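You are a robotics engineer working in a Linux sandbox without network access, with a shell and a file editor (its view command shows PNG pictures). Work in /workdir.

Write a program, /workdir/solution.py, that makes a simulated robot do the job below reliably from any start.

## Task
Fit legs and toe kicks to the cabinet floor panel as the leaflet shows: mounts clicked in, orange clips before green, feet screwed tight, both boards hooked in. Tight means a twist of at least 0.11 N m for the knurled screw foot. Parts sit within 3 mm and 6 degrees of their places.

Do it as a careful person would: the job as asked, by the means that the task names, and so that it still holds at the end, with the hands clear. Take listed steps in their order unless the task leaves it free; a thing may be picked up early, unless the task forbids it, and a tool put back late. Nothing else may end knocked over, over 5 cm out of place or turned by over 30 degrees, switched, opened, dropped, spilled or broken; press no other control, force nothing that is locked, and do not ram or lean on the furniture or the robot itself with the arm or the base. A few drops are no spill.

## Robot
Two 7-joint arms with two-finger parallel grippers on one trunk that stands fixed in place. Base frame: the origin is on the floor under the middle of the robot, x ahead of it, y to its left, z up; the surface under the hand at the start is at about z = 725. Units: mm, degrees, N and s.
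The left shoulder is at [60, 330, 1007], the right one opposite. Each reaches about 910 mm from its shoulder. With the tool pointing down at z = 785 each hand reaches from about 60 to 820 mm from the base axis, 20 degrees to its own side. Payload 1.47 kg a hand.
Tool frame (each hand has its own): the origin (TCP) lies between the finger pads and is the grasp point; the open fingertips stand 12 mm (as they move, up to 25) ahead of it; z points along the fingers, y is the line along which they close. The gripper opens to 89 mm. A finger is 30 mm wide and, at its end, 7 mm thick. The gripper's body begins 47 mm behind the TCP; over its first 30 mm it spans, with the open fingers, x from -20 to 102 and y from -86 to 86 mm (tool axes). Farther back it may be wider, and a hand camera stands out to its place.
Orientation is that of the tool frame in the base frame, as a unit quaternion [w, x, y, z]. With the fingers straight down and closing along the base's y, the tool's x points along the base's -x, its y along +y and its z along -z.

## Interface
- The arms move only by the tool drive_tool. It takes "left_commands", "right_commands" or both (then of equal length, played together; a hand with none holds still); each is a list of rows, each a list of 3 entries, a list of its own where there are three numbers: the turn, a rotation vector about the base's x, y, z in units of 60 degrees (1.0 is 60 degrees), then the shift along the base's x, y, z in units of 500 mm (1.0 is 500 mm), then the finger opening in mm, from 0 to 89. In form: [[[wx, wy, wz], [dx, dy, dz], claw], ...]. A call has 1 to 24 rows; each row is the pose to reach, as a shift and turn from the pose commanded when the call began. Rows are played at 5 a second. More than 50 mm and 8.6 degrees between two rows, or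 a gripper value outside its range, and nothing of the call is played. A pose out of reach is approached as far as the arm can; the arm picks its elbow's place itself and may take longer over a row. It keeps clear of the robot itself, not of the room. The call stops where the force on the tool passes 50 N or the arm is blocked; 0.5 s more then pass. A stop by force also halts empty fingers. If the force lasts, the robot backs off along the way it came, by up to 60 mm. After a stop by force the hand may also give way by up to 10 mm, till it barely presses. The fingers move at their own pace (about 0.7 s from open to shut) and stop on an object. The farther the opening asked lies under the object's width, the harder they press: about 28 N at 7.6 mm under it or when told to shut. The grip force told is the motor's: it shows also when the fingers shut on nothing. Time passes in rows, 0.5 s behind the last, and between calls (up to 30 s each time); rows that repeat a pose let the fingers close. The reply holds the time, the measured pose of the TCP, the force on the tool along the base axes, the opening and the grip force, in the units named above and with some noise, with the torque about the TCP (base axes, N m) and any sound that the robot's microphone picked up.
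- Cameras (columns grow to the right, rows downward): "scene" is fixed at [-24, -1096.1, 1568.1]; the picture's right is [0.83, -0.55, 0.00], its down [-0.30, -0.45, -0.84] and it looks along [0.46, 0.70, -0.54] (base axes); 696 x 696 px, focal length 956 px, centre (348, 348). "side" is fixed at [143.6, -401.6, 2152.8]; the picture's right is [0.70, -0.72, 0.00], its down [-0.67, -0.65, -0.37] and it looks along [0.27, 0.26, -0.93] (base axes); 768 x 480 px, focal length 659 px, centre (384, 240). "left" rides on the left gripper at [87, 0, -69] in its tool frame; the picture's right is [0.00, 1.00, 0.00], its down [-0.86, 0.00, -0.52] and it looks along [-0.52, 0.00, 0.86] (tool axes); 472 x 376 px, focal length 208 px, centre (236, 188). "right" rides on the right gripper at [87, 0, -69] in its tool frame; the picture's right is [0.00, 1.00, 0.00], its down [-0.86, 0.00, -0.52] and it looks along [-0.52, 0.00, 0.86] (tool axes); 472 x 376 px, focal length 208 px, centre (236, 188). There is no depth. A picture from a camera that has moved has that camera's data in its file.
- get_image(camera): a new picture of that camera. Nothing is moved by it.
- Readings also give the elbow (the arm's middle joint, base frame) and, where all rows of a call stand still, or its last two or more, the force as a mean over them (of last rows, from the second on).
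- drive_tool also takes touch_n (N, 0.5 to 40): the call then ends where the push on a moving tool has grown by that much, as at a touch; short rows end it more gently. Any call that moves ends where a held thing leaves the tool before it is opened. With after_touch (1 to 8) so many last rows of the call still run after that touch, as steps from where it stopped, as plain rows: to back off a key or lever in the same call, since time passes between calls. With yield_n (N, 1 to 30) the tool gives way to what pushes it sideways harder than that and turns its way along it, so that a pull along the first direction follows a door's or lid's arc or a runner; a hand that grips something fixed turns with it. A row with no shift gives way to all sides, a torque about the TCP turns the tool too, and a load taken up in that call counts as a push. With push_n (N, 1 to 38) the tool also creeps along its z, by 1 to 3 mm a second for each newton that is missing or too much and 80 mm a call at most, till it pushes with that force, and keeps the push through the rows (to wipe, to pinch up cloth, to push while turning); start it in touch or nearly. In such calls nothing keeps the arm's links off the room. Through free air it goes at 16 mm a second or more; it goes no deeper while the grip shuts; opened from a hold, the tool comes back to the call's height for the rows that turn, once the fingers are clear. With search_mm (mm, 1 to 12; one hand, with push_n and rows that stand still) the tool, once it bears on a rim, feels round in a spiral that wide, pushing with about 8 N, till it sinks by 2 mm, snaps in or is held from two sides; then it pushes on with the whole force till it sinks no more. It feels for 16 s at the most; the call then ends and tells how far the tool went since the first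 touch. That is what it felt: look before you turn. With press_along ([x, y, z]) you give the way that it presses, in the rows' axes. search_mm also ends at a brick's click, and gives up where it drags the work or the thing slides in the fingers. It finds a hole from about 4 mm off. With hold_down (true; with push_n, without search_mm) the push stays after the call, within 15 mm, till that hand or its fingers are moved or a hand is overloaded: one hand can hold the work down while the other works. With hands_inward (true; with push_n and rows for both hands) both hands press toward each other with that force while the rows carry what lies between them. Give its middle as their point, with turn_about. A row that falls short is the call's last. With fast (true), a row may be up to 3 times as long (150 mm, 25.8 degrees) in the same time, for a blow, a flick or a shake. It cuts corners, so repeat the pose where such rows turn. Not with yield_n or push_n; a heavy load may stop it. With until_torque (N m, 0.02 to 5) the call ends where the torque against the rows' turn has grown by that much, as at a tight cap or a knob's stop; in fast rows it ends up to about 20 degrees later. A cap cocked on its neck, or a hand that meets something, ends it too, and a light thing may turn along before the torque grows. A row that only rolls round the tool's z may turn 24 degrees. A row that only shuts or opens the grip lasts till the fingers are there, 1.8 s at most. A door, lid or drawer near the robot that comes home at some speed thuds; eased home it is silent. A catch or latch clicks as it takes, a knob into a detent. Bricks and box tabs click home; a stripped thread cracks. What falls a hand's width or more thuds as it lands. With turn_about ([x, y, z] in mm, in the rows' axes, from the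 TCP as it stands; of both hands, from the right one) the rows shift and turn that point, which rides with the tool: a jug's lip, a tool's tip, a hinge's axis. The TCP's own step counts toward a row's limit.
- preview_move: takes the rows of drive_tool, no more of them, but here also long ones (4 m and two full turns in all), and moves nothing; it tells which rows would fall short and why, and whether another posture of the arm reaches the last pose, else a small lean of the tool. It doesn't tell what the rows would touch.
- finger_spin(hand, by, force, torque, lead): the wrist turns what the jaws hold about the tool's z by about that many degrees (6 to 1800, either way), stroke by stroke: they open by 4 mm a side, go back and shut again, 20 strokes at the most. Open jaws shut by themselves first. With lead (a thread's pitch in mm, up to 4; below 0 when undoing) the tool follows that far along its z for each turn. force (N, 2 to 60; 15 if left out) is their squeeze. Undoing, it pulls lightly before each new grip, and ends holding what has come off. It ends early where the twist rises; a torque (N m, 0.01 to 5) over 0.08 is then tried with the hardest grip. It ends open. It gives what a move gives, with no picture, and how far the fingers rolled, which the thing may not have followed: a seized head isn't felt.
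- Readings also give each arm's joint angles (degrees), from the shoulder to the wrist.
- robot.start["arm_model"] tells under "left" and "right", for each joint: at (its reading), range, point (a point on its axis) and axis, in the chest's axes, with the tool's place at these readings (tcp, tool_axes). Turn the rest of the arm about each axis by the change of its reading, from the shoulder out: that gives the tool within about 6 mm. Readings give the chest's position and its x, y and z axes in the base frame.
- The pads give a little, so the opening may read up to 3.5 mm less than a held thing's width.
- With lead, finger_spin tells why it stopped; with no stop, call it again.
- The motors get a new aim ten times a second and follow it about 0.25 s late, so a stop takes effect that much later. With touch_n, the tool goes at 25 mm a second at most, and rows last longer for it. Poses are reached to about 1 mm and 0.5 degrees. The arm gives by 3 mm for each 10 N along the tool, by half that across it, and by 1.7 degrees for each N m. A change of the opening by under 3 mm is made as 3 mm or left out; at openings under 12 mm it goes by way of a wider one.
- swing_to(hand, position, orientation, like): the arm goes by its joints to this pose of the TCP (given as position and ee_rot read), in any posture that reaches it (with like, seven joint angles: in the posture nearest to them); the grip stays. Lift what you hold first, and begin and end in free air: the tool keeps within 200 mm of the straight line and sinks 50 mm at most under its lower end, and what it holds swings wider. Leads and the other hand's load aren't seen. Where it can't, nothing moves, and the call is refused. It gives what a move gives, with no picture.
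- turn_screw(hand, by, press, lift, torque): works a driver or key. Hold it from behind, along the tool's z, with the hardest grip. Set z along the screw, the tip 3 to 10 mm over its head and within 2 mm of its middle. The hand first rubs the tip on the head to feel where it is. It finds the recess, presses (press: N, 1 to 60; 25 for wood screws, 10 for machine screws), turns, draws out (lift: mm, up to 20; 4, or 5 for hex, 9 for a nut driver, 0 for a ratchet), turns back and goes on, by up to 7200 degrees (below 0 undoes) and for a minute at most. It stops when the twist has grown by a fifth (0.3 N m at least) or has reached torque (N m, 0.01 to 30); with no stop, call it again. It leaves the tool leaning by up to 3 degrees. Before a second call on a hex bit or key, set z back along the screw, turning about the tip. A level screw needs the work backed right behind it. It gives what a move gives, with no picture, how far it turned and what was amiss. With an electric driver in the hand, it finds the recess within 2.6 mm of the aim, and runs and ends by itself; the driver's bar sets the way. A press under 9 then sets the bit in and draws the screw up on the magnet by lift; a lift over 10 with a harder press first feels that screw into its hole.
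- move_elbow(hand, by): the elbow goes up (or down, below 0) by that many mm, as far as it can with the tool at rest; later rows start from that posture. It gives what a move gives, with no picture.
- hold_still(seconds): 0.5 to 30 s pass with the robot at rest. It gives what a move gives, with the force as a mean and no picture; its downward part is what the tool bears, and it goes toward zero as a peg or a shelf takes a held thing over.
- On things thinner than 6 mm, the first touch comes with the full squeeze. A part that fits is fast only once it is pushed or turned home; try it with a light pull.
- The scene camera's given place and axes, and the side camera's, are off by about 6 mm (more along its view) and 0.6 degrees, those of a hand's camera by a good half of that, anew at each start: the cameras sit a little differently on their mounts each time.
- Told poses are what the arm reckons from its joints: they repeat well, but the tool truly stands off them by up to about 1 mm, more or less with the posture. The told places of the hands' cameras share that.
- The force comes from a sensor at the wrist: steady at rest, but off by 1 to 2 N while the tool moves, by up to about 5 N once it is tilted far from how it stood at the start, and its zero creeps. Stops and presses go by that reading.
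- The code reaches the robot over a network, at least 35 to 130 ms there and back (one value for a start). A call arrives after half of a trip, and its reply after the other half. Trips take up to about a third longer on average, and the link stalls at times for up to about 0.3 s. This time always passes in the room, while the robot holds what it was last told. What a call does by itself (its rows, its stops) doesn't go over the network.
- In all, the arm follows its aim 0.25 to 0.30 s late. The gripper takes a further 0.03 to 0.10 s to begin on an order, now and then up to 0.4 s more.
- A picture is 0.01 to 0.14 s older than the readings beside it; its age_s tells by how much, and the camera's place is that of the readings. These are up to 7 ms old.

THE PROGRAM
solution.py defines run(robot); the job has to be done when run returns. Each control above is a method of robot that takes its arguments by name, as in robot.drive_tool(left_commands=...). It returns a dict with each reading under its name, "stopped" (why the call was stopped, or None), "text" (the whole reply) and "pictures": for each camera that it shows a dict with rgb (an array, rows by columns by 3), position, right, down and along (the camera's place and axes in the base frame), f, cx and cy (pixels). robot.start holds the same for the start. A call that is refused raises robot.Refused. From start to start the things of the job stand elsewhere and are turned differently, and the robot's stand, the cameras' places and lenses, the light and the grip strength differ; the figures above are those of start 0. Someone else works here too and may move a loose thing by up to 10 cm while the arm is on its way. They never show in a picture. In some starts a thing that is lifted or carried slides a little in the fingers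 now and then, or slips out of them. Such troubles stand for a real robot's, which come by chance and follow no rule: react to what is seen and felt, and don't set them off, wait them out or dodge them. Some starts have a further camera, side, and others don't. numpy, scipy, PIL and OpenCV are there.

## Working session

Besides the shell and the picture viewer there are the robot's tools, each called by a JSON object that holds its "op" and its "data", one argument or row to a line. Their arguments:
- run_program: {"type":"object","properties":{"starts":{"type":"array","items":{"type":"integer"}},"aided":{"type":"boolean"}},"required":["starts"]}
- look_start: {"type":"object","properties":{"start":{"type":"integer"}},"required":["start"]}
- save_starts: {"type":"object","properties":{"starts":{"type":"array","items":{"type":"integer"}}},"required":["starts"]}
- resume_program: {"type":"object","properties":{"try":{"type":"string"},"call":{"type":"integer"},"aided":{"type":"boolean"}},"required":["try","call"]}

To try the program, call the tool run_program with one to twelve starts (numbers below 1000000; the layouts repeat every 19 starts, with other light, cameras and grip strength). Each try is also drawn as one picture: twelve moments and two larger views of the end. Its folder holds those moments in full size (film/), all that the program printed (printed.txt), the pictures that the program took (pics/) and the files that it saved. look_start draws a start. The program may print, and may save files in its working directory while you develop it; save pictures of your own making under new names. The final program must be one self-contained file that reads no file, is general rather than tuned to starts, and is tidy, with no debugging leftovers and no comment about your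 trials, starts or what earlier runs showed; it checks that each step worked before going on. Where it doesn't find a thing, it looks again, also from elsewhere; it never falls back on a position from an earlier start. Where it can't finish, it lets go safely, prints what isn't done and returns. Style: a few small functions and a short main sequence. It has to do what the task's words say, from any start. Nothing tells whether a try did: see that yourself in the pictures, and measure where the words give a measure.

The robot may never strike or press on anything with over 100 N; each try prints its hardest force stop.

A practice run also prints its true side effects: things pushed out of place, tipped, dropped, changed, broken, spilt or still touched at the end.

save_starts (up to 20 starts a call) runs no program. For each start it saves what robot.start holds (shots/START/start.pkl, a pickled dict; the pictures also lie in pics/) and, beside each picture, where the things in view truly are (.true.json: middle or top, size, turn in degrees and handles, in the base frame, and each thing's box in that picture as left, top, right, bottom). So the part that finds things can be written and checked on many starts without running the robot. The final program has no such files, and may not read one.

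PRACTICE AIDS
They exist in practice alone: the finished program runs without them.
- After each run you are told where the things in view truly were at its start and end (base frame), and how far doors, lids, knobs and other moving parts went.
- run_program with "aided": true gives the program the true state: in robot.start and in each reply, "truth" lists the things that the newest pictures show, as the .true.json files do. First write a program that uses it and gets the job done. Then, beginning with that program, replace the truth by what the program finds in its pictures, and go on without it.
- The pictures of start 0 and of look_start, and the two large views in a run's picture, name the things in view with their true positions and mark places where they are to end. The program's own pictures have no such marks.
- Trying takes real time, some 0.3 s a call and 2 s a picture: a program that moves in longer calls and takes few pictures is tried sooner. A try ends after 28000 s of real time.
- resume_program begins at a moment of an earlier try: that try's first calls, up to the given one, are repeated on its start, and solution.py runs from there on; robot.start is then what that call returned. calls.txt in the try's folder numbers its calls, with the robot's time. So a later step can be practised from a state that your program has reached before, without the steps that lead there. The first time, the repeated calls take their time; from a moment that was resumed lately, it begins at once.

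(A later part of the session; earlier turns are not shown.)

```bash
cd /workdir && cat src/a_geometry.py src/b_shapes.py src/c_view.py
```

```text
"""Fits mounts, legs, clips, feet and toe kicks to the cabinet floor panel. Units: mm, degrees, N."""
import contextlib
import itertools
from dataclasses import dataclass
from functools import cache

import cv2
import numpy as np
from numpy.linalg import inv, norm
from scipy.spatial.transform import Rotation

TABLE = 725
WRIST = 247  # from the TCP back to the wrist's bend
OPEN = 88


class Mishap(Exception):
    """A step went wrong, or something is not where it was seen."""


# ---------------------------------------------------------------- poses (4 x 4 matrices)

def rigid(shift=(0, 0, 0), turn=(0, 0, 0)):
    pose = np.eye(4)
    pose[:3, :3], pose[:3, 3] = cv2.Rodrigues(np.radians(np.array(turn, float)))[0], shift
    return pose


def at(x=0, y=0, z=0, yaw=0):
    return rigid((x, y, z), (0, 0, yaw))


def tool(yaw, tilt):
    """A hand that points down, with its camera toward yaw and its fingers swung that way by tilt."""
    return at(yaw=yaw) @ rigid(turn=(0, -tilt, 0)) @ np.diag([1, -1, -1, 1])


def raised(pose, height):
    return at(z=height) @ pose


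def apply(pose, points):
    """The points as moved by a pose, or by each of a stack of poses."""
    if pose.ndim > 2:
        return points @ pose[:, :3, :3].transpose(0, 2, 1) + pose[:, None, :3, 3]
    return points @ pose[:3, :3].T + pose[:3, 3]


def carried(pose, edges):
    """Like apply(), for rows of a point and a tangent."""
    return np.c_[apply(pose, edges[:, :3]), edges[:, 3:] @ pose[:3, :3].T]


def turn_of(pose):
    return Rotation.from_matrix(pose[:3, :3]).as_rotvec(degrees=True)


def heading(vector):
    return np.degrees(np.arctan2(vector[1], vector[0]))


def lean(pose):
    return np.degrees(np.arccos(np.clip(pose[2, 2], -1, 1)))


def apart(a, b):
    return norm(a[:2, 3] - b[:2, 3])


def part_way(start, goal, share):
    """The pose that lies that share of the way from start to goal."""
    step = inv(start) @ goal
    return start @ rigid(share * step[:3, 3], share * turn_of(step))


# ---------------------------------------------------------------- shapes

def box(x, y, z):
    """A solid row: middle, half size, 0. Each argument is a width about zero or a (low, high) pair."""
    low, high = np.array([(-s / 2, s / 2) if np.isscalar(s) else sorted(s) for s in (x, y, z)]).T
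    return [[*(low + high) / 2, *(high - low) / 2, 0]]


def drum(radius, z, x=0, y=0):
    """A solid row like that of box(), for an upright cylinder."""
    return [[x, y, np.mean(z), radius, radius, (z[1] - z[0]) / 2, 1]]


def ring(outer, inner, z):
    return [row for s in (-.5, .5) for row in
            box((s * inner, s * outer), outer, z) + box(inner, (s * inner, s * outer), z)]


class Shape:
    """Boxes and drums in one piece, with points (and tangents) along its edges. It looks the same every period degrees."""

    def __init__(self, solids, spacing=3., period=360):
        self.solids, self.period = np.array(solids, float), period
        self.middles, self.halves, self.round = self.solids[:, :3], self.solids[:, 3:6], self.solids[:, 6] > 0
        self.low, self.high = (self.middles - self.halves).min(0), (self.middles + self.halves).max(0)
        self.edges = np.vstack([self.solid_edges(row, spacing) for row in self.solids])

    def solid_edges(self, row, spacing):
        middle, half, rows = row[:3], row[3:6], []
        if row[6]:
            a = np.linspace(0, 2 * np.pi, int(2 * np.pi * half[0] / spacing) + 4, endpoint=False)
            out, tangent = np.c_[np.cos(a), np.sin(a), 0 * a], np.c_[-np.sin(a), np.cos(a), 0 * a]
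            rows = [np.c_[middle + out * half[0] + [0, 0, s * half[2]], tangent, out] for s in (-1, 1)]
        else:
            for axis, s, t in itertools.product(range(3), (-1, 1), (-1, 1)):
                tangent, u, v = np.roll(np.eye(3), -axis, 0)
                count = int(round(2 * half[axis] / spacing))
                steps = ((np.arange(count) + .5) / max(count, 1) * 2 - 1)[:, None]
                rows.append(np.c_[middle + (s * u + t * v + steps * tangent) * half, np.tile([*tangent, *u], (count, 1))])
        rows = np.vstack(rows)
        u, v = rows[:, 6:] * .1, np.cross(rows[:, 3:6], rows[:, 6:]) * .1
        filled = sum(self.contains(rows[:, :3] + s * u + t * v) for s in (-1, 1) for t in (-1, 1))
        return rows[filled == 1, :6]

    @cache
    def skin(self, spacing):
        """Points all over the faces."""
        points = []
        for middle, half, is_drum in zip(self.middles, self.halves, self.round):
            grid = np.stack(np.meshgrid(*[np.linspace(-1, 1, int(2 * h / spacing) + 2) for h in half]), -1).reshape(-1, 3)
            grid = grid[np.abs(grid).max(1) == 1]
            if is_drum:
                grid[:, :2] /= np.maximum(norm(grid[:, :2], axis=1), 1)[:, None]
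            points.append(middle + half * grid)
        return np.vstack(points)

    def contains(self, points):
        d = np.abs(points[:, None] - self.middles) / self.halves
        return ((d.max(2) < 1) & ~(self.round & (np.hypot(d[..., 0], d[..., 1]) > 1))).any(1)

    def hides(self, eye, points):
        """Which points lie behind this body for the eye; both in the body's frame."""
        start, ray = (eye - self.middles) / (self.halves - .2), (points - eye)[:, None] / (self.halves - .2) + 1e-9
        near, far = -start / ray - 1 / np.abs(ray), -start / ray + 1 / np.abs(ray)
        a, b = (ray[..., :2] ** 2).sum(2), (ray * start)[..., :2].sum(2)
        root = np.sqrt(np.maximum(b * b - a * ((start[:, :2] ** 2).sum(1) - 1), 0))
        near[:, self.round, 0], far[:, self.round, 0] = ((-b - root) / a)[:, self.round], ((root - b) / a)[:, self.round]
        return (np.maximum(near.max(2), 0) < np.minimum(far.min(2), 1)).any(1)


def panel_solids():
    solids = box(260, 300, (0, 12))
    for y in ((-150, -115.3), (-64.7, 64.7), (115.3, 150)):
        solids += box(260, y, (12, 18))
    for x, y in itertools.product(((-130, -95.3), (-44.7, 44.7), (95.3, 130)), ((-115.3, -64.7), (64.7, 115.3))):
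        solids += box(x, y, (12, 18))
    return solids + box((-96.7, -73), 89.6, (18, 18.2))


def board_solids(length, pins):
    return box(length, 12, (0, 100)) + [row for x in pins for row in
                                        box((x - 9, x + 9), (6, 22), (58, 72)) + drum(3, (27.5, 58), x, 16)]


def finger_reach(opening):
    """How far the fingertips stand ahead of the TCP."""
    return -29.9 + np.sqrt(55 ** 2 - (opening / 2 - 9) ** 2)


@cache
def gripper(opening):
    tip, gap = finger_reach(opening), opening / 2
    solids = box(44, 100, (-77, -47)) + box(80, 124, (-150, -70))
    for s in (-1, 1):
        for width, thickness, z in (30, 8, (tip - 18, tip)), (30, 14, (tip - 38, tip - 18)), \
                                   (32, 28, (tip - 52, tip - 36)), (36, 42, (-100, tip - 50)):
            solids += box(width, (s * gap, s * (gap + thickness)), z)
    return Shape(solids, 1000)


@cache
def hand_skin(opening):
    """Points all over the gripper, its camera and the wrist, whose joint hangs low when the hand is tilted."""
    rest = (box((78, 118), 36, (-100, -55)) + box((40, 100), 30, (-130, -90)) + box((-62, -35), 44, (-118, -72))
            + drum(52, (-290, -150)))
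    joint = Shape(drum(126, (-400, -222)) + drum(101, (-222, -197)), 1000).skin(20)
    return np.r_[gripper(opening).skin(10), Shape(rest, 1000).skin(14), joint[joint[:, 0] < -40]]


CLIP = Shape(ring(40, 30.6, (0, 14)) + box((20, 32.35), 24.4, (0, 14)) + box((39.65, 44.6), 24.4, (0, 14))
             + box((32.35, 39.65), (5.2, 12.2), (0, 14)) + box((32.35, 39.65), (-12.2, -5.2), (0, 14)), 2.5)
KINDS = {  # shape and colour
    'long board': (Shape(board_solids(296, (-90, 90)), 5), 'white'),
    'short board': (Shape(board_solids(243, (-76.5, 63.5)), 5), 'white'),
    'leg': (Shape(box(30, 30, (0, 75)) + drum(7.8, (75, 94.4)), period=90), 'white'),
    'mount': (Shape(box(50, 50, (0, 6)) + box(40, 40, (6, 8)) + ring(40, 30.8, (8, 30)), period=90), 'black'),
    'foot': (Shape(drum(14.2, (0, 23.5)) + drum(23.5, (23.5, 37)), period=0), 'black'),
    'orange clip': (CLIP, 'orange'),
    'green clip': (CLIP, 'green'),
    'panel': (Shape(panel_solids(), 8), 'wood'),
    'stand': (Shape(box(80, (6.5, 27.5), (0, 20)) + box(80, (-27.5, -6.5), (0, 20)), 4, period=180), 'wood'),
    'leaflet': (Shape(box((0, .5), 428, (0, 320)), 20), 'white'),
    'next bay': (Shape(box(600, (0, 150), (0, 75)), 1000), None),
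}


@dataclass(eq=False)
class Body:
    """A thing and where it is. The kind of a gripper is its opening."""
    kind: object
    pose: np.ndarray

    @property
    def shape(self):
        return KINDS[self.kind][0] if self.kind in KINDS else gripper(self.kind)

    @property
    def middle(self):
        return apply(self.pose, (self.shape.low + self.shape.high) / 2)

    @property
    def edges(self):
        return carried(self.pose, self.shape.edges)

    @property
    def astray(self):
        """Whether a loose part leans, or lies on something."""
        return lean(self.pose) > 1 or self.pose[2, 3] > TABLE + 8

    def skin(self, spacing):
        return apply(self.pose, self.shape.skin(spacing))

    def hides(self, eye, points):
        rays, back = points - eye, inv(self.pose)
        near = norm(np.cross(rays, self.middle - eye), axis=1) < norm(rays, axis=1) * norm(self.shape.high - self.shape.low) / 2
        if near.any():
            near[near] = self.shape.hides(apply(back, eye), apply(back, points[near]))
        return near


class Relief:
    """The height of these bodies over a millimetre grid, each widened by a margin."""

    def __init__(self, bodies, margin):
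        points, self.heights = np.vstack([body.skin(2) for body in bodies]), np.full((1100, 1700), TABLE, 'f4')
        np.maximum.at(self.heights.ravel(), self.cells(points), points[:, 2].astype('f4'))
        self.heights = cv2.dilate(self.heights, cv2.getStructuringElement(cv2.MORPH_ELLIPSE, (2 * margin + 1,) * 2))
        self.margin = margin

    def cells(self, points):
        return np.clip(points[..., :2] + [-149.5, 850.5], 0, [1099, 1699]).astype(int) @ [1700, 1]

    def under(self, points, shifts=np.zeros(2)):
        """The heights under the points, for each of the shifts (x, y)."""
        return self.heights.take(self.cells(points) + shifts.round().astype(int)[..., None, :] @ [1700, 1], mode='clip')

    def clear(self, pose, points):
        """Whether the points can come straight down to that pose."""
        points = apply(pose, points)
        heights = self.under(points)
        return (points[:, 2] > heights + (self.margin - 2) * (heights > TABLE) - .01).all()


def without(bodies, *some):
    return [body for body in bodies if body not in some]


# ---------------------------------------------------------------- the leaflet's steps

@dataclass(eq=False)
class Slot:
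    """Where a part goes on the panel, and the heights over that seat at which it meets the rims that take it."""
    kind: str
    seat: np.ndarray
    rims: tuple
    host: str


CORNERS = [(70, -90), (-70, -90), (70, 90), (-70, 90)]
SLOTS = [*(Slot('mount', at(x, y, 12), (6,), 'panel') for x, y in CORNERS),
         *(Slot('leg', at(x, y, 20), (22,), 'mount') for x, y in CORNERS),
         *(Slot('orange clip', at(-70, y, 42, 180), (53,), 'leg') for y in (90, -90)),
         Slot('green clip', at(70, -90, 42, -90), (53,), 'leg'), Slot('green clip', at(-70, -90, 56, -90), (39,), 'leg'),
         *(Slot('foot', at(x, -y, 107), (8,), 'leg') for x, y in CORNERS),
         Slot('long board', at(-122, 0, 18, -90), (10.5,), 'orange clip'),
         Slot('short board', at(6.8, -142, 18), (24.5, 10.5), 'green clip')]
THREAD, PITCH, TIGHT = 12, 2, .17  # of a foot: its way down, its way for each turn, and the twist aimed at (N m)


# ---------------------------------------------------------------- seeing

def camera_of(picture):
    axes = np.transpose([picture[name] for name in ('right', 'down', 'along')])
    return rigid(picture['position'], Rotation.from_matrix(axes).as_rotvec(degrees=True))


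class View:
    """A picture, the pose of its camera, and the bodies known to stand in it."""

    def __init__(self, picture, camera, screens):
        self.light = (picture['rgb'].astype('f4') / 255) ** 2.2 + .002
        self.grey = np.full(3, np.median(self.light[..., 1]))
        self.focal, self.centre = picture['f'], np.array([picture['cx'], picture['cy']]) - .5
        self.camera, self.screens = camera, screens

    def pixels(self, points):
        """Of points in the camera's frame."""
        return self.focal * points[..., :2] / np.maximum(points[..., 2:], 1) + self.centre

    def sample(self, pixels):
        return np.maximum(cv2.remap(self.light, pixels.astype('f4'), None, cv2.INTER_CUBIC, borderMode=cv2.BORDER_REPLICATE), .002)

    def light_at(self, points):
        return self.sample(self.pixels(apply(inv(self.camera), points)))

    def shows(self, colour, light):
        red, green, blue = np.moveaxis(np.log(light / self.grey), -1, 0)
        plain = np.maximum(np.abs(red - blue), np.abs(red - green))
        return {'black': (plain < .4) & (green < -.3), 'white': (plain < .25) & (green > 0),
                'orange': (red - green > .6) & (red - blue > 1.3), 'green': (green - red > .3) & (green - blue > .2),
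                'wood': (red - blue > .2) & (green > .3)}[colour]

    def sees(self, points, bodies=()):
        pixels = self.pixels(apply(inv(self.camera), points))
        seen = (np.abs(pixels - self.centre) < self.centre - 3).all(1)
        for body in [*self.screens, *bodies]:
            seen[seen] = ~body.hides(self.camera[:3, 3], points[seen])
        return seen

    def profiles(self, edges, relative, radius):
        """For edges at a pose in the camera's frame: their pixels, their normals, and at half-pixel steps along
        each normal the contrast of the picture's edges, and how far beside that step they lie."""
        pixels = self.pixels(apply(relative, edges[:, :3]))
        along = self.pixels(apply(relative, edges[:, :3] + .1 * edges[:, 3:])) - pixels
        along /= norm(along, axis=1)[:, None] + 1e-9
        normals, steps = along[:, ::-1] * [1, -1], np.arange(-radius - 1, radius + 1.1, .5)
        light = sum(self.sample((pixels + k * along)[:, None] + steps[:, None] * normals[:, None]) for k in (-1, 0, 1)) / 3
        contrast = 100 * norm(light[:, 2:] - light[:, :-2], axis=2) / light.mean((1, 2))[:, None] ** .7
        left, middle, right = contrast[:, :-2], contrast[:, 1:-1], contrast[:, 2:]
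        beside = (left - right) / np.minimum(4 * (left + right - 2 * middle), -1e-6)
        return pixels, normals, middle * (middle >= left) * (middle > right), beside

    def match(self, edges, relative, radius):
        """The picture's nearest strong edge across each model edge: normal, offset along it, and whether one is there."""
        pixels, normals, peaks, beside = self.profiles(edges, relative, radius)
        steps = np.arange(-radius, radius + .1, .5)
        peaks = peaks * np.exp(-(steps / radius) ** 2)
        best = np.arange(len(edges)), peaks.argmax(1)
        return normals, (pixels * normals).sum(1) + steps[best[1]] + beside[best], peaks[best] > 6


def adjust(sightings, relative, spread, radii):
    """The parameters x, near zero within their spread, that lay each (view, edges) at relative(x, view) on its picture."""
    spread = np.array(spread, float)
    free, x = np.diag(spread)[spread > 0], np.zeros(len(spread))
    for radius in radii:
        matches = [view.match(edges, relative(x, view), radius) for view, edges in sightings]

        def misses(x):
            return np.concatenate([((view.pixels(apply(relative(x, view), edges[:, :3])) * normals).sum(1) - offsets)[found]
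                                   for (view, edges), (normals, offsets, found) in zip(sightings, matches)])
        miss, step = misses(x), np.zeros(len(free))
        slopes = np.transpose([(misses(x + 1e-4 * axis) - miss) / 1e-4 for axis in free])
        for _ in range(5):
            weighted = slopes.T / (1 + ((miss + slopes @ step) / max(.3, radius / 4)) ** 2)
            step = -np.linalg.solve(weighted @ slopes + np.eye(len(free)), weighted @ miss + x[spread > 0] / spread[spread > 0])
        x = x + step @ free
    return x


def grain(light):
    """The direction of a picture's edges (doubled angle), each counting up to one."""
    gx, gy = (cv2.Sobel(light ** .3, -1, k, 1 - k, scale=5) for k in (1, 0))
    xx, yy, xy = (cv2.transform(product, np.ones((1, 3))) for product in (gx * gx, gy * gy, gx * gy))
    return np.dstack([xx - yy, 2 * xy]) / (xx + yy + 1)[..., None]


def grain_of(tangents):
    """What grain() gives for edges that run that way."""
    return np.stack([tangents[..., 1] ** 2 - tangents[..., 0] ** 2, -2 * tangents[..., 0] * tangents[..., 1]], -1)


def plan_view(views, bodies, colour, grid):
    """What the views agree on over a level grid of points: the grain, and that colour."""
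    total, count, coarse = 0, .5, grid[::4, ::4]
    for view in views:
        seen = view.sees(coarse.reshape(-1, 3), bodies).reshape(coarse.shape[:2]).astype('f4')
        seen = cv2.resize(cv2.erode(seen, np.ones((2, 2))), grid.shape[1::-1])[..., None]
        light = view.light_at(grid)
        total, count = total + seen * np.dstack([grain(light), view.shows(colour, light)]), count + seen
    return cv2.GaussianBlur(total / count, (0, 0), .7)
```

```bash
cd /workdir && cat src/d_find.py src/e_hand.py
```

```text
# ---------------------------------------------------------------- finding things

def rim(body):
    """The edges by which a body is known from above."""
    edges = body.edges
    if body.kind == 'leaflet':
        return edges[body.shape.edges[:, 0] < .1]
    return edges[(edges[:, 2] - edges[:, 2].min() > .7 * np.ptp(edges[:, 2])) & (np.abs(edges[:, 5]) < .5)]


def face(body):
    """Points of a body that show its colour from above."""
    if body.kind == 'leaflet':
        return apply(body.pose, body.shape.edges[:, :3] * [0, .98, 1])
    points = body.skin(3)
    points = points[points[:, 2] > np.percentile(points[:, 2], 97) - 1]
    return points[::1 + len(points) // 300]


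def sightings(edges, views, bodies):
    found = [(view, edges[view.sees(edges[:, :3], bodies)]) for view in views]
    return [(view, seen) for view, seen in found if len(seen) > 8]


def offset(edges, views, bodies, frame, spread, radii):
    """The shift and turn that lays these edges on the pictures; spread is the doubt about them in that frame."""
    def moved(x):
        return frame @ rigid(x[:3], x[3:]) @ inv(frame)
    seen = sightings(edges, views, bodies)
    return moved(adjust(seen, lambda x, view: inv(view.camera) @ moved(x), spread, radii)) if seen else np.eye(4)


def refined(body, views, bodies, radii=(4, 3, 2, 2)):
    """A copy of a resting body, moved to where the pictures show it."""
    spread = 5, 5, 2 * ('board' in body.kind and len(views) > 1), 0, 0, 5
    return Body(body.kind, offset(rim(body), views, [*bodies, body], at(*body.middle), spread, radii) @ body.pose)


def outline(body, view):
    edges = body.edges
    return edges[view.sees(edges[:, :3], [body])]


def levelled(view, shift, point):
    """That shift, carried on along the line of sight till the point is back at its height."""
    ray = apply(shift, point) - view.camera[:3, 3]
    return at(*ray * (point - apply(shift, point))[2] / ray[2]) @ shift


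def hits(view, edges):
    """Which of these edges the picture shows right there."""
    normals, places, found = view.match(edges, inv(view.camera), 2)
    return found & (np.abs((view.pixels(apply(inv(view.camera), edges[:, :3])) * normals).sum(1) - places) < .9)


def evidence(body, views, bodies):
    """How well the pictures bear out a body's rim, along and across, and its colour: 0 to 1, or nan if too little shows."""
    edges, points, shown, along, tints = rim(body), face(body), [], [], []
    for view, seen in sightings(edges, views, [*bodies, body]):
        shown += list(hits(view, seen))
        along += list(np.abs(seen[:, 3:] @ edges[0, 3:]) > .7)
        tints += list(view.shows(KINDS[body.kind][1], view.light_at(points[None]))[0, view.sees(points, bodies)])
    shown, along = np.array(shown, bool), np.array(along, bool)
    if len(shown) < .3 * len(edges) or min(sum(along), sum(~along)) < 6:
        return np.full(3, np.nan)
    return np.array([*(sum(shown[way]) / (3 + sum(way)) for way in (along, ~along)), 2 * sum(tints) / (1 + len(tints))])


def traced(edges, view):
    """Those of these edges that the picture shows, laid exactly on it."""
    edges = carried(inv(view.camera), edges)
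    normals, places, found = view.match(edges, np.eye(4), 2)
    edges[:, :2] += normals * ((places - (view.pixels(edges[:, :3]) * normals).sum(1)) * edges[:, 2] / view.focal)[:, None]
    return carried(view.camera, edges[found])


def slide(view, edges, frame, depth):
    """How a held part with these edges has slid down, by up to depth, and turned about y of that frame."""
    radius = max(50, norm(edges[:, :3] - frame[:3, 3], axis=1).max())
    x, z, turn = np.mgrid[-4:5:2, -int(depth):3, -25:26].reshape(3, -1) * [[1], [1], [50 / radius]]
    x, z, turn = np.array([x, z, turn])[:, np.abs(x) < 1 + np.abs(turn) / 3]
    moves, size = np.tile(np.eye(4), (len(x), 1, 1)), np.hypot(z, turn)
    moves[:, :3, :3], moves[:, 0, 3], moves[:, 2, 3] = Rotation.from_euler('y', turn[:, None], degrees=True).as_matrix(), x, z
    moves = frame @ moves @ inv(frame)
    pixels, ahead = (view.pixels(apply(inv(view.camera) @ moves, edges[:, :3] + k * edges[:, 3:])) for k in (0, 1))
    lengths = norm(ahead - pixels, axis=2)
    seen = cv2.remap(cv2.GaussianBlur(grain(view.light), (0, 0), .7), pixels.astype('f4'), None, cv2.INTER_LINEAR)
    agreement = (seen * grain_of((ahead - pixels) / lengths[..., None])).sum(2)
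    scores = np.average(agreement * np.minimum(lengths / lengths[size.argmin()], 1), 1, lengths[size.argmin()])
    odds = 1 - .1 * (size > 0) - np.abs(turn) / 100 - np.abs(z) / 300
    log('slide', six(inv(frame) @ moves[np.argmax(scores * odds)] @ frame)[[0, 2, 4]], scores[np.argmax(scores * odds)].round(2), scores[odds.argmax()].round(2), '!!' * int(odds.argmax() != np.argmax(scores * odds)))  #dbg
    return moves[np.argmax(scores * odds)]


def candidates(model, views, bodies, centre, reach, count, yaws=None):
    """Copies of a body that rests over the origin, moved to where its rim and colour suit the pictures best."""
    edges, tinted = rim(model), face(model)
    points = np.r_[edges[:, :3], tinted]
    radius, (heights, level) = norm(points[:, :2], axis=1).max(), np.unique(points[:, 2].round(), return_inverse=True)
    pitch = 2 if radius < 100 else 4
    pad = int(radius / pitch) + 2
    xs, ys = np.meshgrid(*[centre[k] + pitch * np.arange(-(reach[k] // pitch) - pad, reach[k] // pitch + pad + 1.) for k in (0, 1)])
    tall = [body for body in bodies if 'board' in body.kind]
    field = np.dstack([plan_view(views, tall, KINDS[model.kind][1], np.dstack([xs, ys, 0 * xs + z])) for z in heights])
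    best, turn = -1, 0
    for yaw in np.arange(*(yaws or (0, model.shape.period + .1)), np.degrees(1.5 * pitch / radius)):
        column, row = (apply(at(yaw=yaw), points)[:, :2] / pitch + pad).round().astype(int).T
        grains = grain_of(apply(at(yaw=yaw), edges[:, 3:]))
        template = np.zeros((2 * pad + 1, 2 * pad + 1, len(heights), 3), 'f4')
        np.add.at(template, (row, column, level), np.r_[np.c_[grains, np.zeros(len(edges))] / len(edges),
                                                        np.tile([0, 0, .4 / len(tinted)], (len(tinted), 1))])
        score = cv2.matchTemplate(field, template.reshape(*template.shape[:2], -1), cv2.TM_CCORR)
        best, turn = np.maximum(best, score), np.where(score > best, yaw, turn)
    for body in bodies:
        cells = ((body.skin(2)[:, 1::-1] - [ys[pad, 0], xs[0, pad]]) / pitch).round().astype(int)
        best[tuple(cells[((cells >= 0) & (cells < best.shape)).all(1)].T)] = -1
    for _ in range(count):
        row, column = np.unravel_index(best.argmax(), best.shape)
        cv2.circle(best, (int(column), int(row)), 20 // pitch, -1, -1)
        for flip in {0, 180 * (model.shape.period == 360 and not yaws)}:
            yield Body(model.kind, at(xs[0, column + pad], ys[row + pad, 0], 0, turn[row, column] + flip) @ model.pose)


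def overlap(a, b):
    return b.shape.contains(apply(inv(b.pose), np.r_[a.skin(8), [a.middle]])).any() or norm(a.middle - b.middle) < 25


def find(model, count, views, bodies, centre, reach, yaws=None, least=.45):
    """Up to count bodies like the model, within reach (x, y) of that centre and clear of the known bodies."""
    trials = [refined(body, views, bodies) for body in candidates(model, views, bodies, centre, reach, count + 4, yaws)]
    found, scores = [], np.nan_to_num([evidence(body, views, bodies).min() for body in trials])
    log('find', model.kind, [(round(scores[i], 2), *trials[i].pose[:2, 3].round()) for i in np.argsort(-scores)[:count + 2]])  #dbg
    for index in np.argsort(-scores):
        if scores[index] > least and not any(overlap(trials[index], other) for other in [*bodies, *found]):
            found.append(trials[index])
    return found[:count]


def attitudes(kind):
    """Poses at all the leans and turns in which a dropped part can come to rest."""
    shape = KINDS[kind][0]
    step = min(12, 700 / norm(shape.high - shape.low))
    for tilt in range(0, {'mount': 181, 'foot': 181, 'leg': 121}.get(kind, 1 if 'board' in kind else 91), 10):
        turns = np.arange(0, shape.period or 1, 15 if tilt % 180 else step)
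        for turn, yaw in itertools.product(turns, np.arange(0, 360 if tilt % 180 else 1, step)):
            yield at(yaw=yaw) @ rigid(turn=(0, tilt, 0)) @ at(yaw=turn)


def stray_candidates(kind, views, bodies, centre, count):
    """The poses in which a part of this kind, lying anyhow near that centre, suits the pictures best."""
    shape, relief, pitch = KINDS[kind][0], Relief([body for body in bodies if body.kind != 'leaflet'], 2), 4
    middle, low = (shape.low + shape.high) / 2, np.array([*centre - 240, TABLE])
    grid = low + pitch * np.mgrid[:121, :121, :45].transpose(3, 2, 1, 0)
    field = np.array([plan_view(views, bodies, KINDS[kind][1], level) for level in grid], 'f4') * [1, 1, .5]
    field *= (grid[..., 2] > Relief(bodies, 2).under(grid[0]) + 2)[..., None]
    places, found = grid[0, 40:81, 40:81].reshape(-1, 3), []
    edges, inner = (points[::1 + len(points) // 150] for points in (shape.edges, shape.skin(8)))
    for pose in attitudes(kind):
        pose = pose @ at(*-middle)
        shown = carried(pose, edges[~shape.hides(1000 * pose[2, :3], edges[:, :3])])
        points = apply(pose, inner) * [.85, .85, 1]
        heights = (relief.under(points, places[:, :2]) - points[:, 2]).max(1)
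        spots = np.c_[places[:, :2], heights]
        cells = [((a / pitch).round() @ [1, 121, 121 ** 2]).astype(int) for a in (spots - low, shown[:, :3])]
        weights = np.c_[grain_of(shown[:, 3:]), np.ones(len(shown))].astype('f4') / len(shown)
        scores = field.reshape(-1, 3).take(cells[0][:, None] + cells[1], 0, mode='clip').reshape(len(spots), -1) @ weights.ravel()
        found.append((scores.max(), at(*spots[scores.argmax()]) @ pose))
    chosen = []
    for _, pose in sorted(found, key=lambda entry: -entry[0]):
        if len(chosen) < count and all(norm((pose - other)[:3, 2:] * [50, 1]) > 14 for other in chosen):
            chosen.append(pose)
    return chosen


def settled(body, views, bodies):
    """A copy of a body, shifted and turned every way to suit the pictures, and how well they bear it out."""
    for radii in (6, 5, 4), (3, 3, 2, 2):
        body = Body(body.kind, offset(body.edges, views, [*bodies, body], at(*body.middle), (4, 4, 4, 9, 9, 9), radii) @ body.pose)
    shown = [hit for view, seen in sightings(body.edges, views, [*bodies, body]) for hit in hits(view, seen)]
    return body, sum(shown) / (len(shown) + 100)


def best_fit(kind, poses, views, bodies):
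    """Of the bodies settled from these poses, the one borne out best, and how well; an upright one is favoured."""
    return max((settled(Body(kind, pose), views, bodies) for pose in poses), key=lambda fit: fit[1] + .03 * (lean(fit[0].pose) < 4))


# ---------------------------------------------------------------- one arm

def paces(poses, step):
    """How many rows each pose lies from the one before it."""
    turns = Rotation.from_matrix((inv(poses[:-1]) @ poses[1:])[:, :3, :3]).magnitude()
    return np.maximum(norm(np.diff(poses[:, :3, 3], axis=0), axis=1) / step, np.degrees(turns) / 7.5)


class Hand:
    """An arm with its gripper and camera. Rows count from the pose last commanded, which is kept as aim."""

    def __init__(self, robot, side):
        self.robot, self.side, self.reply = robot, side, robot.start
        self.shoulder = np.add(robot.start['chest position'], robot.start['arm_model'][side]['point'][1])
        self.aim, self.opening, self.parked, self.heard = self.pose, OPEN, False, ''
        self.held, self.marks = None, None  # a body in the tool's frame, and in its own frame the edges that show
        self.camera, self.cast = None, np.ones(3)  # the camera's pose in the tool's frame, and its tint

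    def read(self, name):
        return np.array(self.reply[f'{self.side}_{name}'])

    @property
    def pose(self):
        pose = at(*self.read('position'))
        pose[:3, :3] = Rotation.from_quat(np.roll(self.read('ee_rot'), -1)).as_matrix()
        return pose

    @property
    def skin(self):
        return hand_skin(int(self.read('opening')) if self.held else self.opening)

    def bearing(self, pose):
        """The direction from the shoulder to the wrist, and how far the hand is twisted from it."""
        direction = heading(apply(pose, np.array([0, 0, -WRIST])) - self.shoulder)
        return direction, (heading(pose[:3, 1]) - direction + 270) % 360 - 180

    def stretch(self, pose):
        """The distance that upper arm and forearm have to span."""
        x, y, z = np.einsum('...i,...ij->j...', self.shoulder - pose[..., :3, 3], pose[..., :3, :3])
        return np.hypot(z + WRIST, np.hypot(x, y) - 76)

    def reaches(self, pose, limit=630):
        return 260 < self.stretch(pose) < limit and abs(self.bearing(pose)[1]) < 135

    def way(self, start, goal, shares):
        """The poses at these shares of the way. The wrist goes straight, and never twists through its stop."""
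        spin = sum(self.bearing(goal)) - sum(self.bearing(start))
        first, last = start @ at(z=-WRIST), goal @ at(z=-WRIST)
        last[:3, :3] = at(yaw=-spin)[:3, :3] @ last[:3, :3]
        wrists = np.array([part_way(first, last, share) for share in shares])
        wrists[:, :3, :3] = [at(yaw=share * spin)[:3, :3] for share in shares] @ wrists[:, :3, :3]
        return wrists @ at(z=WRIST)

    def between(self, start, goal, step=42):
        count = int(10 * paces(self.way(start, goal, np.linspace(0, 1, 11)), step).max()) + 1
        return list(self.way(start, goal, np.arange(1, count + 1) / count))

    def rows(self, poses):
        rows, turn = [], np.zeros(3)
        for pose in poses:
            short = turn_of(pose @ inv(self.aim))
            turn = min(short, short * (1 - 360 / max(norm(short), 1)), key=lambda t: norm(t - turn) + (norm(short) < 1) * norm(t))
            rows.append([list(turn / 60), list((pose - self.aim)[:3, 3] / 500), float(self.opening)])
        return {f'{self.side}_commands': rows}

    def can_follow(self, poses):
        return 'would fall short' not in self.robot.preview_move(**self.rows(poses))['text']

    def drive(self, poses, **options):
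        """Plays the poses. Tells whether they ran to their end."""
        self.parked = False
        poses = poses if 'fast' in options else self.between(self.aim, poses[0]) + poses[1:]
        for first in range(0, len(poses), 24):
            self.reply = self.robot.drive_tool(**self.rows(poses[first:first + 24]), **options)
            self.aim = self.pose if self.reply['stopped'] or 'push_n' in options else poses[first:first + 24][-1]
            self.heard += self.reply.get('heard') or ''
            log_call(self, len(poses), options)  #dbg
            if self.held and self.read('opening') < 6:
                raise Mishap(f'a {self.held.kind} slipped out of the fingers')
            if self.reply['stopped']:
                return False
        return True

    def move(self, poses, **options):
        """Plays poses that lie in free air."""
        arrived, miss = self.drive(poses, **options), inv(self.aim) @ self.pose
        off = max(norm(miss[:3, 3]), 1.5 * norm(turn_of(miss)))
        self.aim = part_way(self.aim, self.pose, .35 if off < 1.5 else 1)
        if not arrived or off > 15:
            raise Mishap(f'the {self.side} hand was held up')

    def follow(self, poses, step):
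        """Moves along closely set poses, by that step for each row."""
        poses = np.r_[[self.aim], poses]
        rows = np.r_[0, paces(poses, step).cumsum()]
        places = np.interp(np.linspace(0, rows[-1], int(rows[-1]) + 2)[1:], rows, range(len(poses))).clip(0, len(poses) - 1.001)
        self.move([part_way(poses[int(place)], poses[int(place) + 1], place % 1) for place in places])

    def glide(self, goal, step=42):
        self.move(self.between(self.aim, goal, step))

    def lower(self, goal, force, step=5):
        """Goes slowly toward goal till it touches something. Tells how far above goal it ended."""
        self.drive(self.between(self.aim, goal, step), touch_n=force)
        return self.pose[2, 3] - goal[2, 3]

    def grip(self, opening):
        self.opening = opening
        self.drive([self.aim])

    def rest(self):
        self.reply = self.robot.hold_still(seconds=.5)

    def swing(self, pose, joints):
        turn = np.roll(Rotation.from_matrix(pose[:3, :3]).as_quat(), 1)
        self.reply = self.robot.swing_to(hand=self.side, position=pose[:3, 3].tolist(), orientation=turn.tolist(), like=list(joints))
        self.aim = self.pose
        log_call(self, 0, 'swing')  #dbg

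    def ease(self):
        """Lifts the hand a little by its joints, which ends any push that is left in the arm."""
        self.swing(raised(self.pose, 4), self.read('joint angles'))

    def park(self):
        home = at(450, 1.4 * self.shoulder[1], TABLE + 275) @ tool(0, 15)
        if self.aim[2, 3] < home[2, 3] - 30:
            self.glide(home)
        if not self.parked:
            self.swing(home, [0, 0, 0, 115, 0, 60, 0])
        self.parked = True

    def look(self):
        self.rest()
        picture = self.robot.get_image(camera=self.side)['pictures'][self.side]
        if self.camera is None:
            self.camera = inv(self.pose) @ camera_of(picture)
        view = View(picture, self.pose @ self.camera, [Body(int(self.read('opening')), self.pose)])
        view.hand, view.grey = self, view.grey * self.cast
        return view
```

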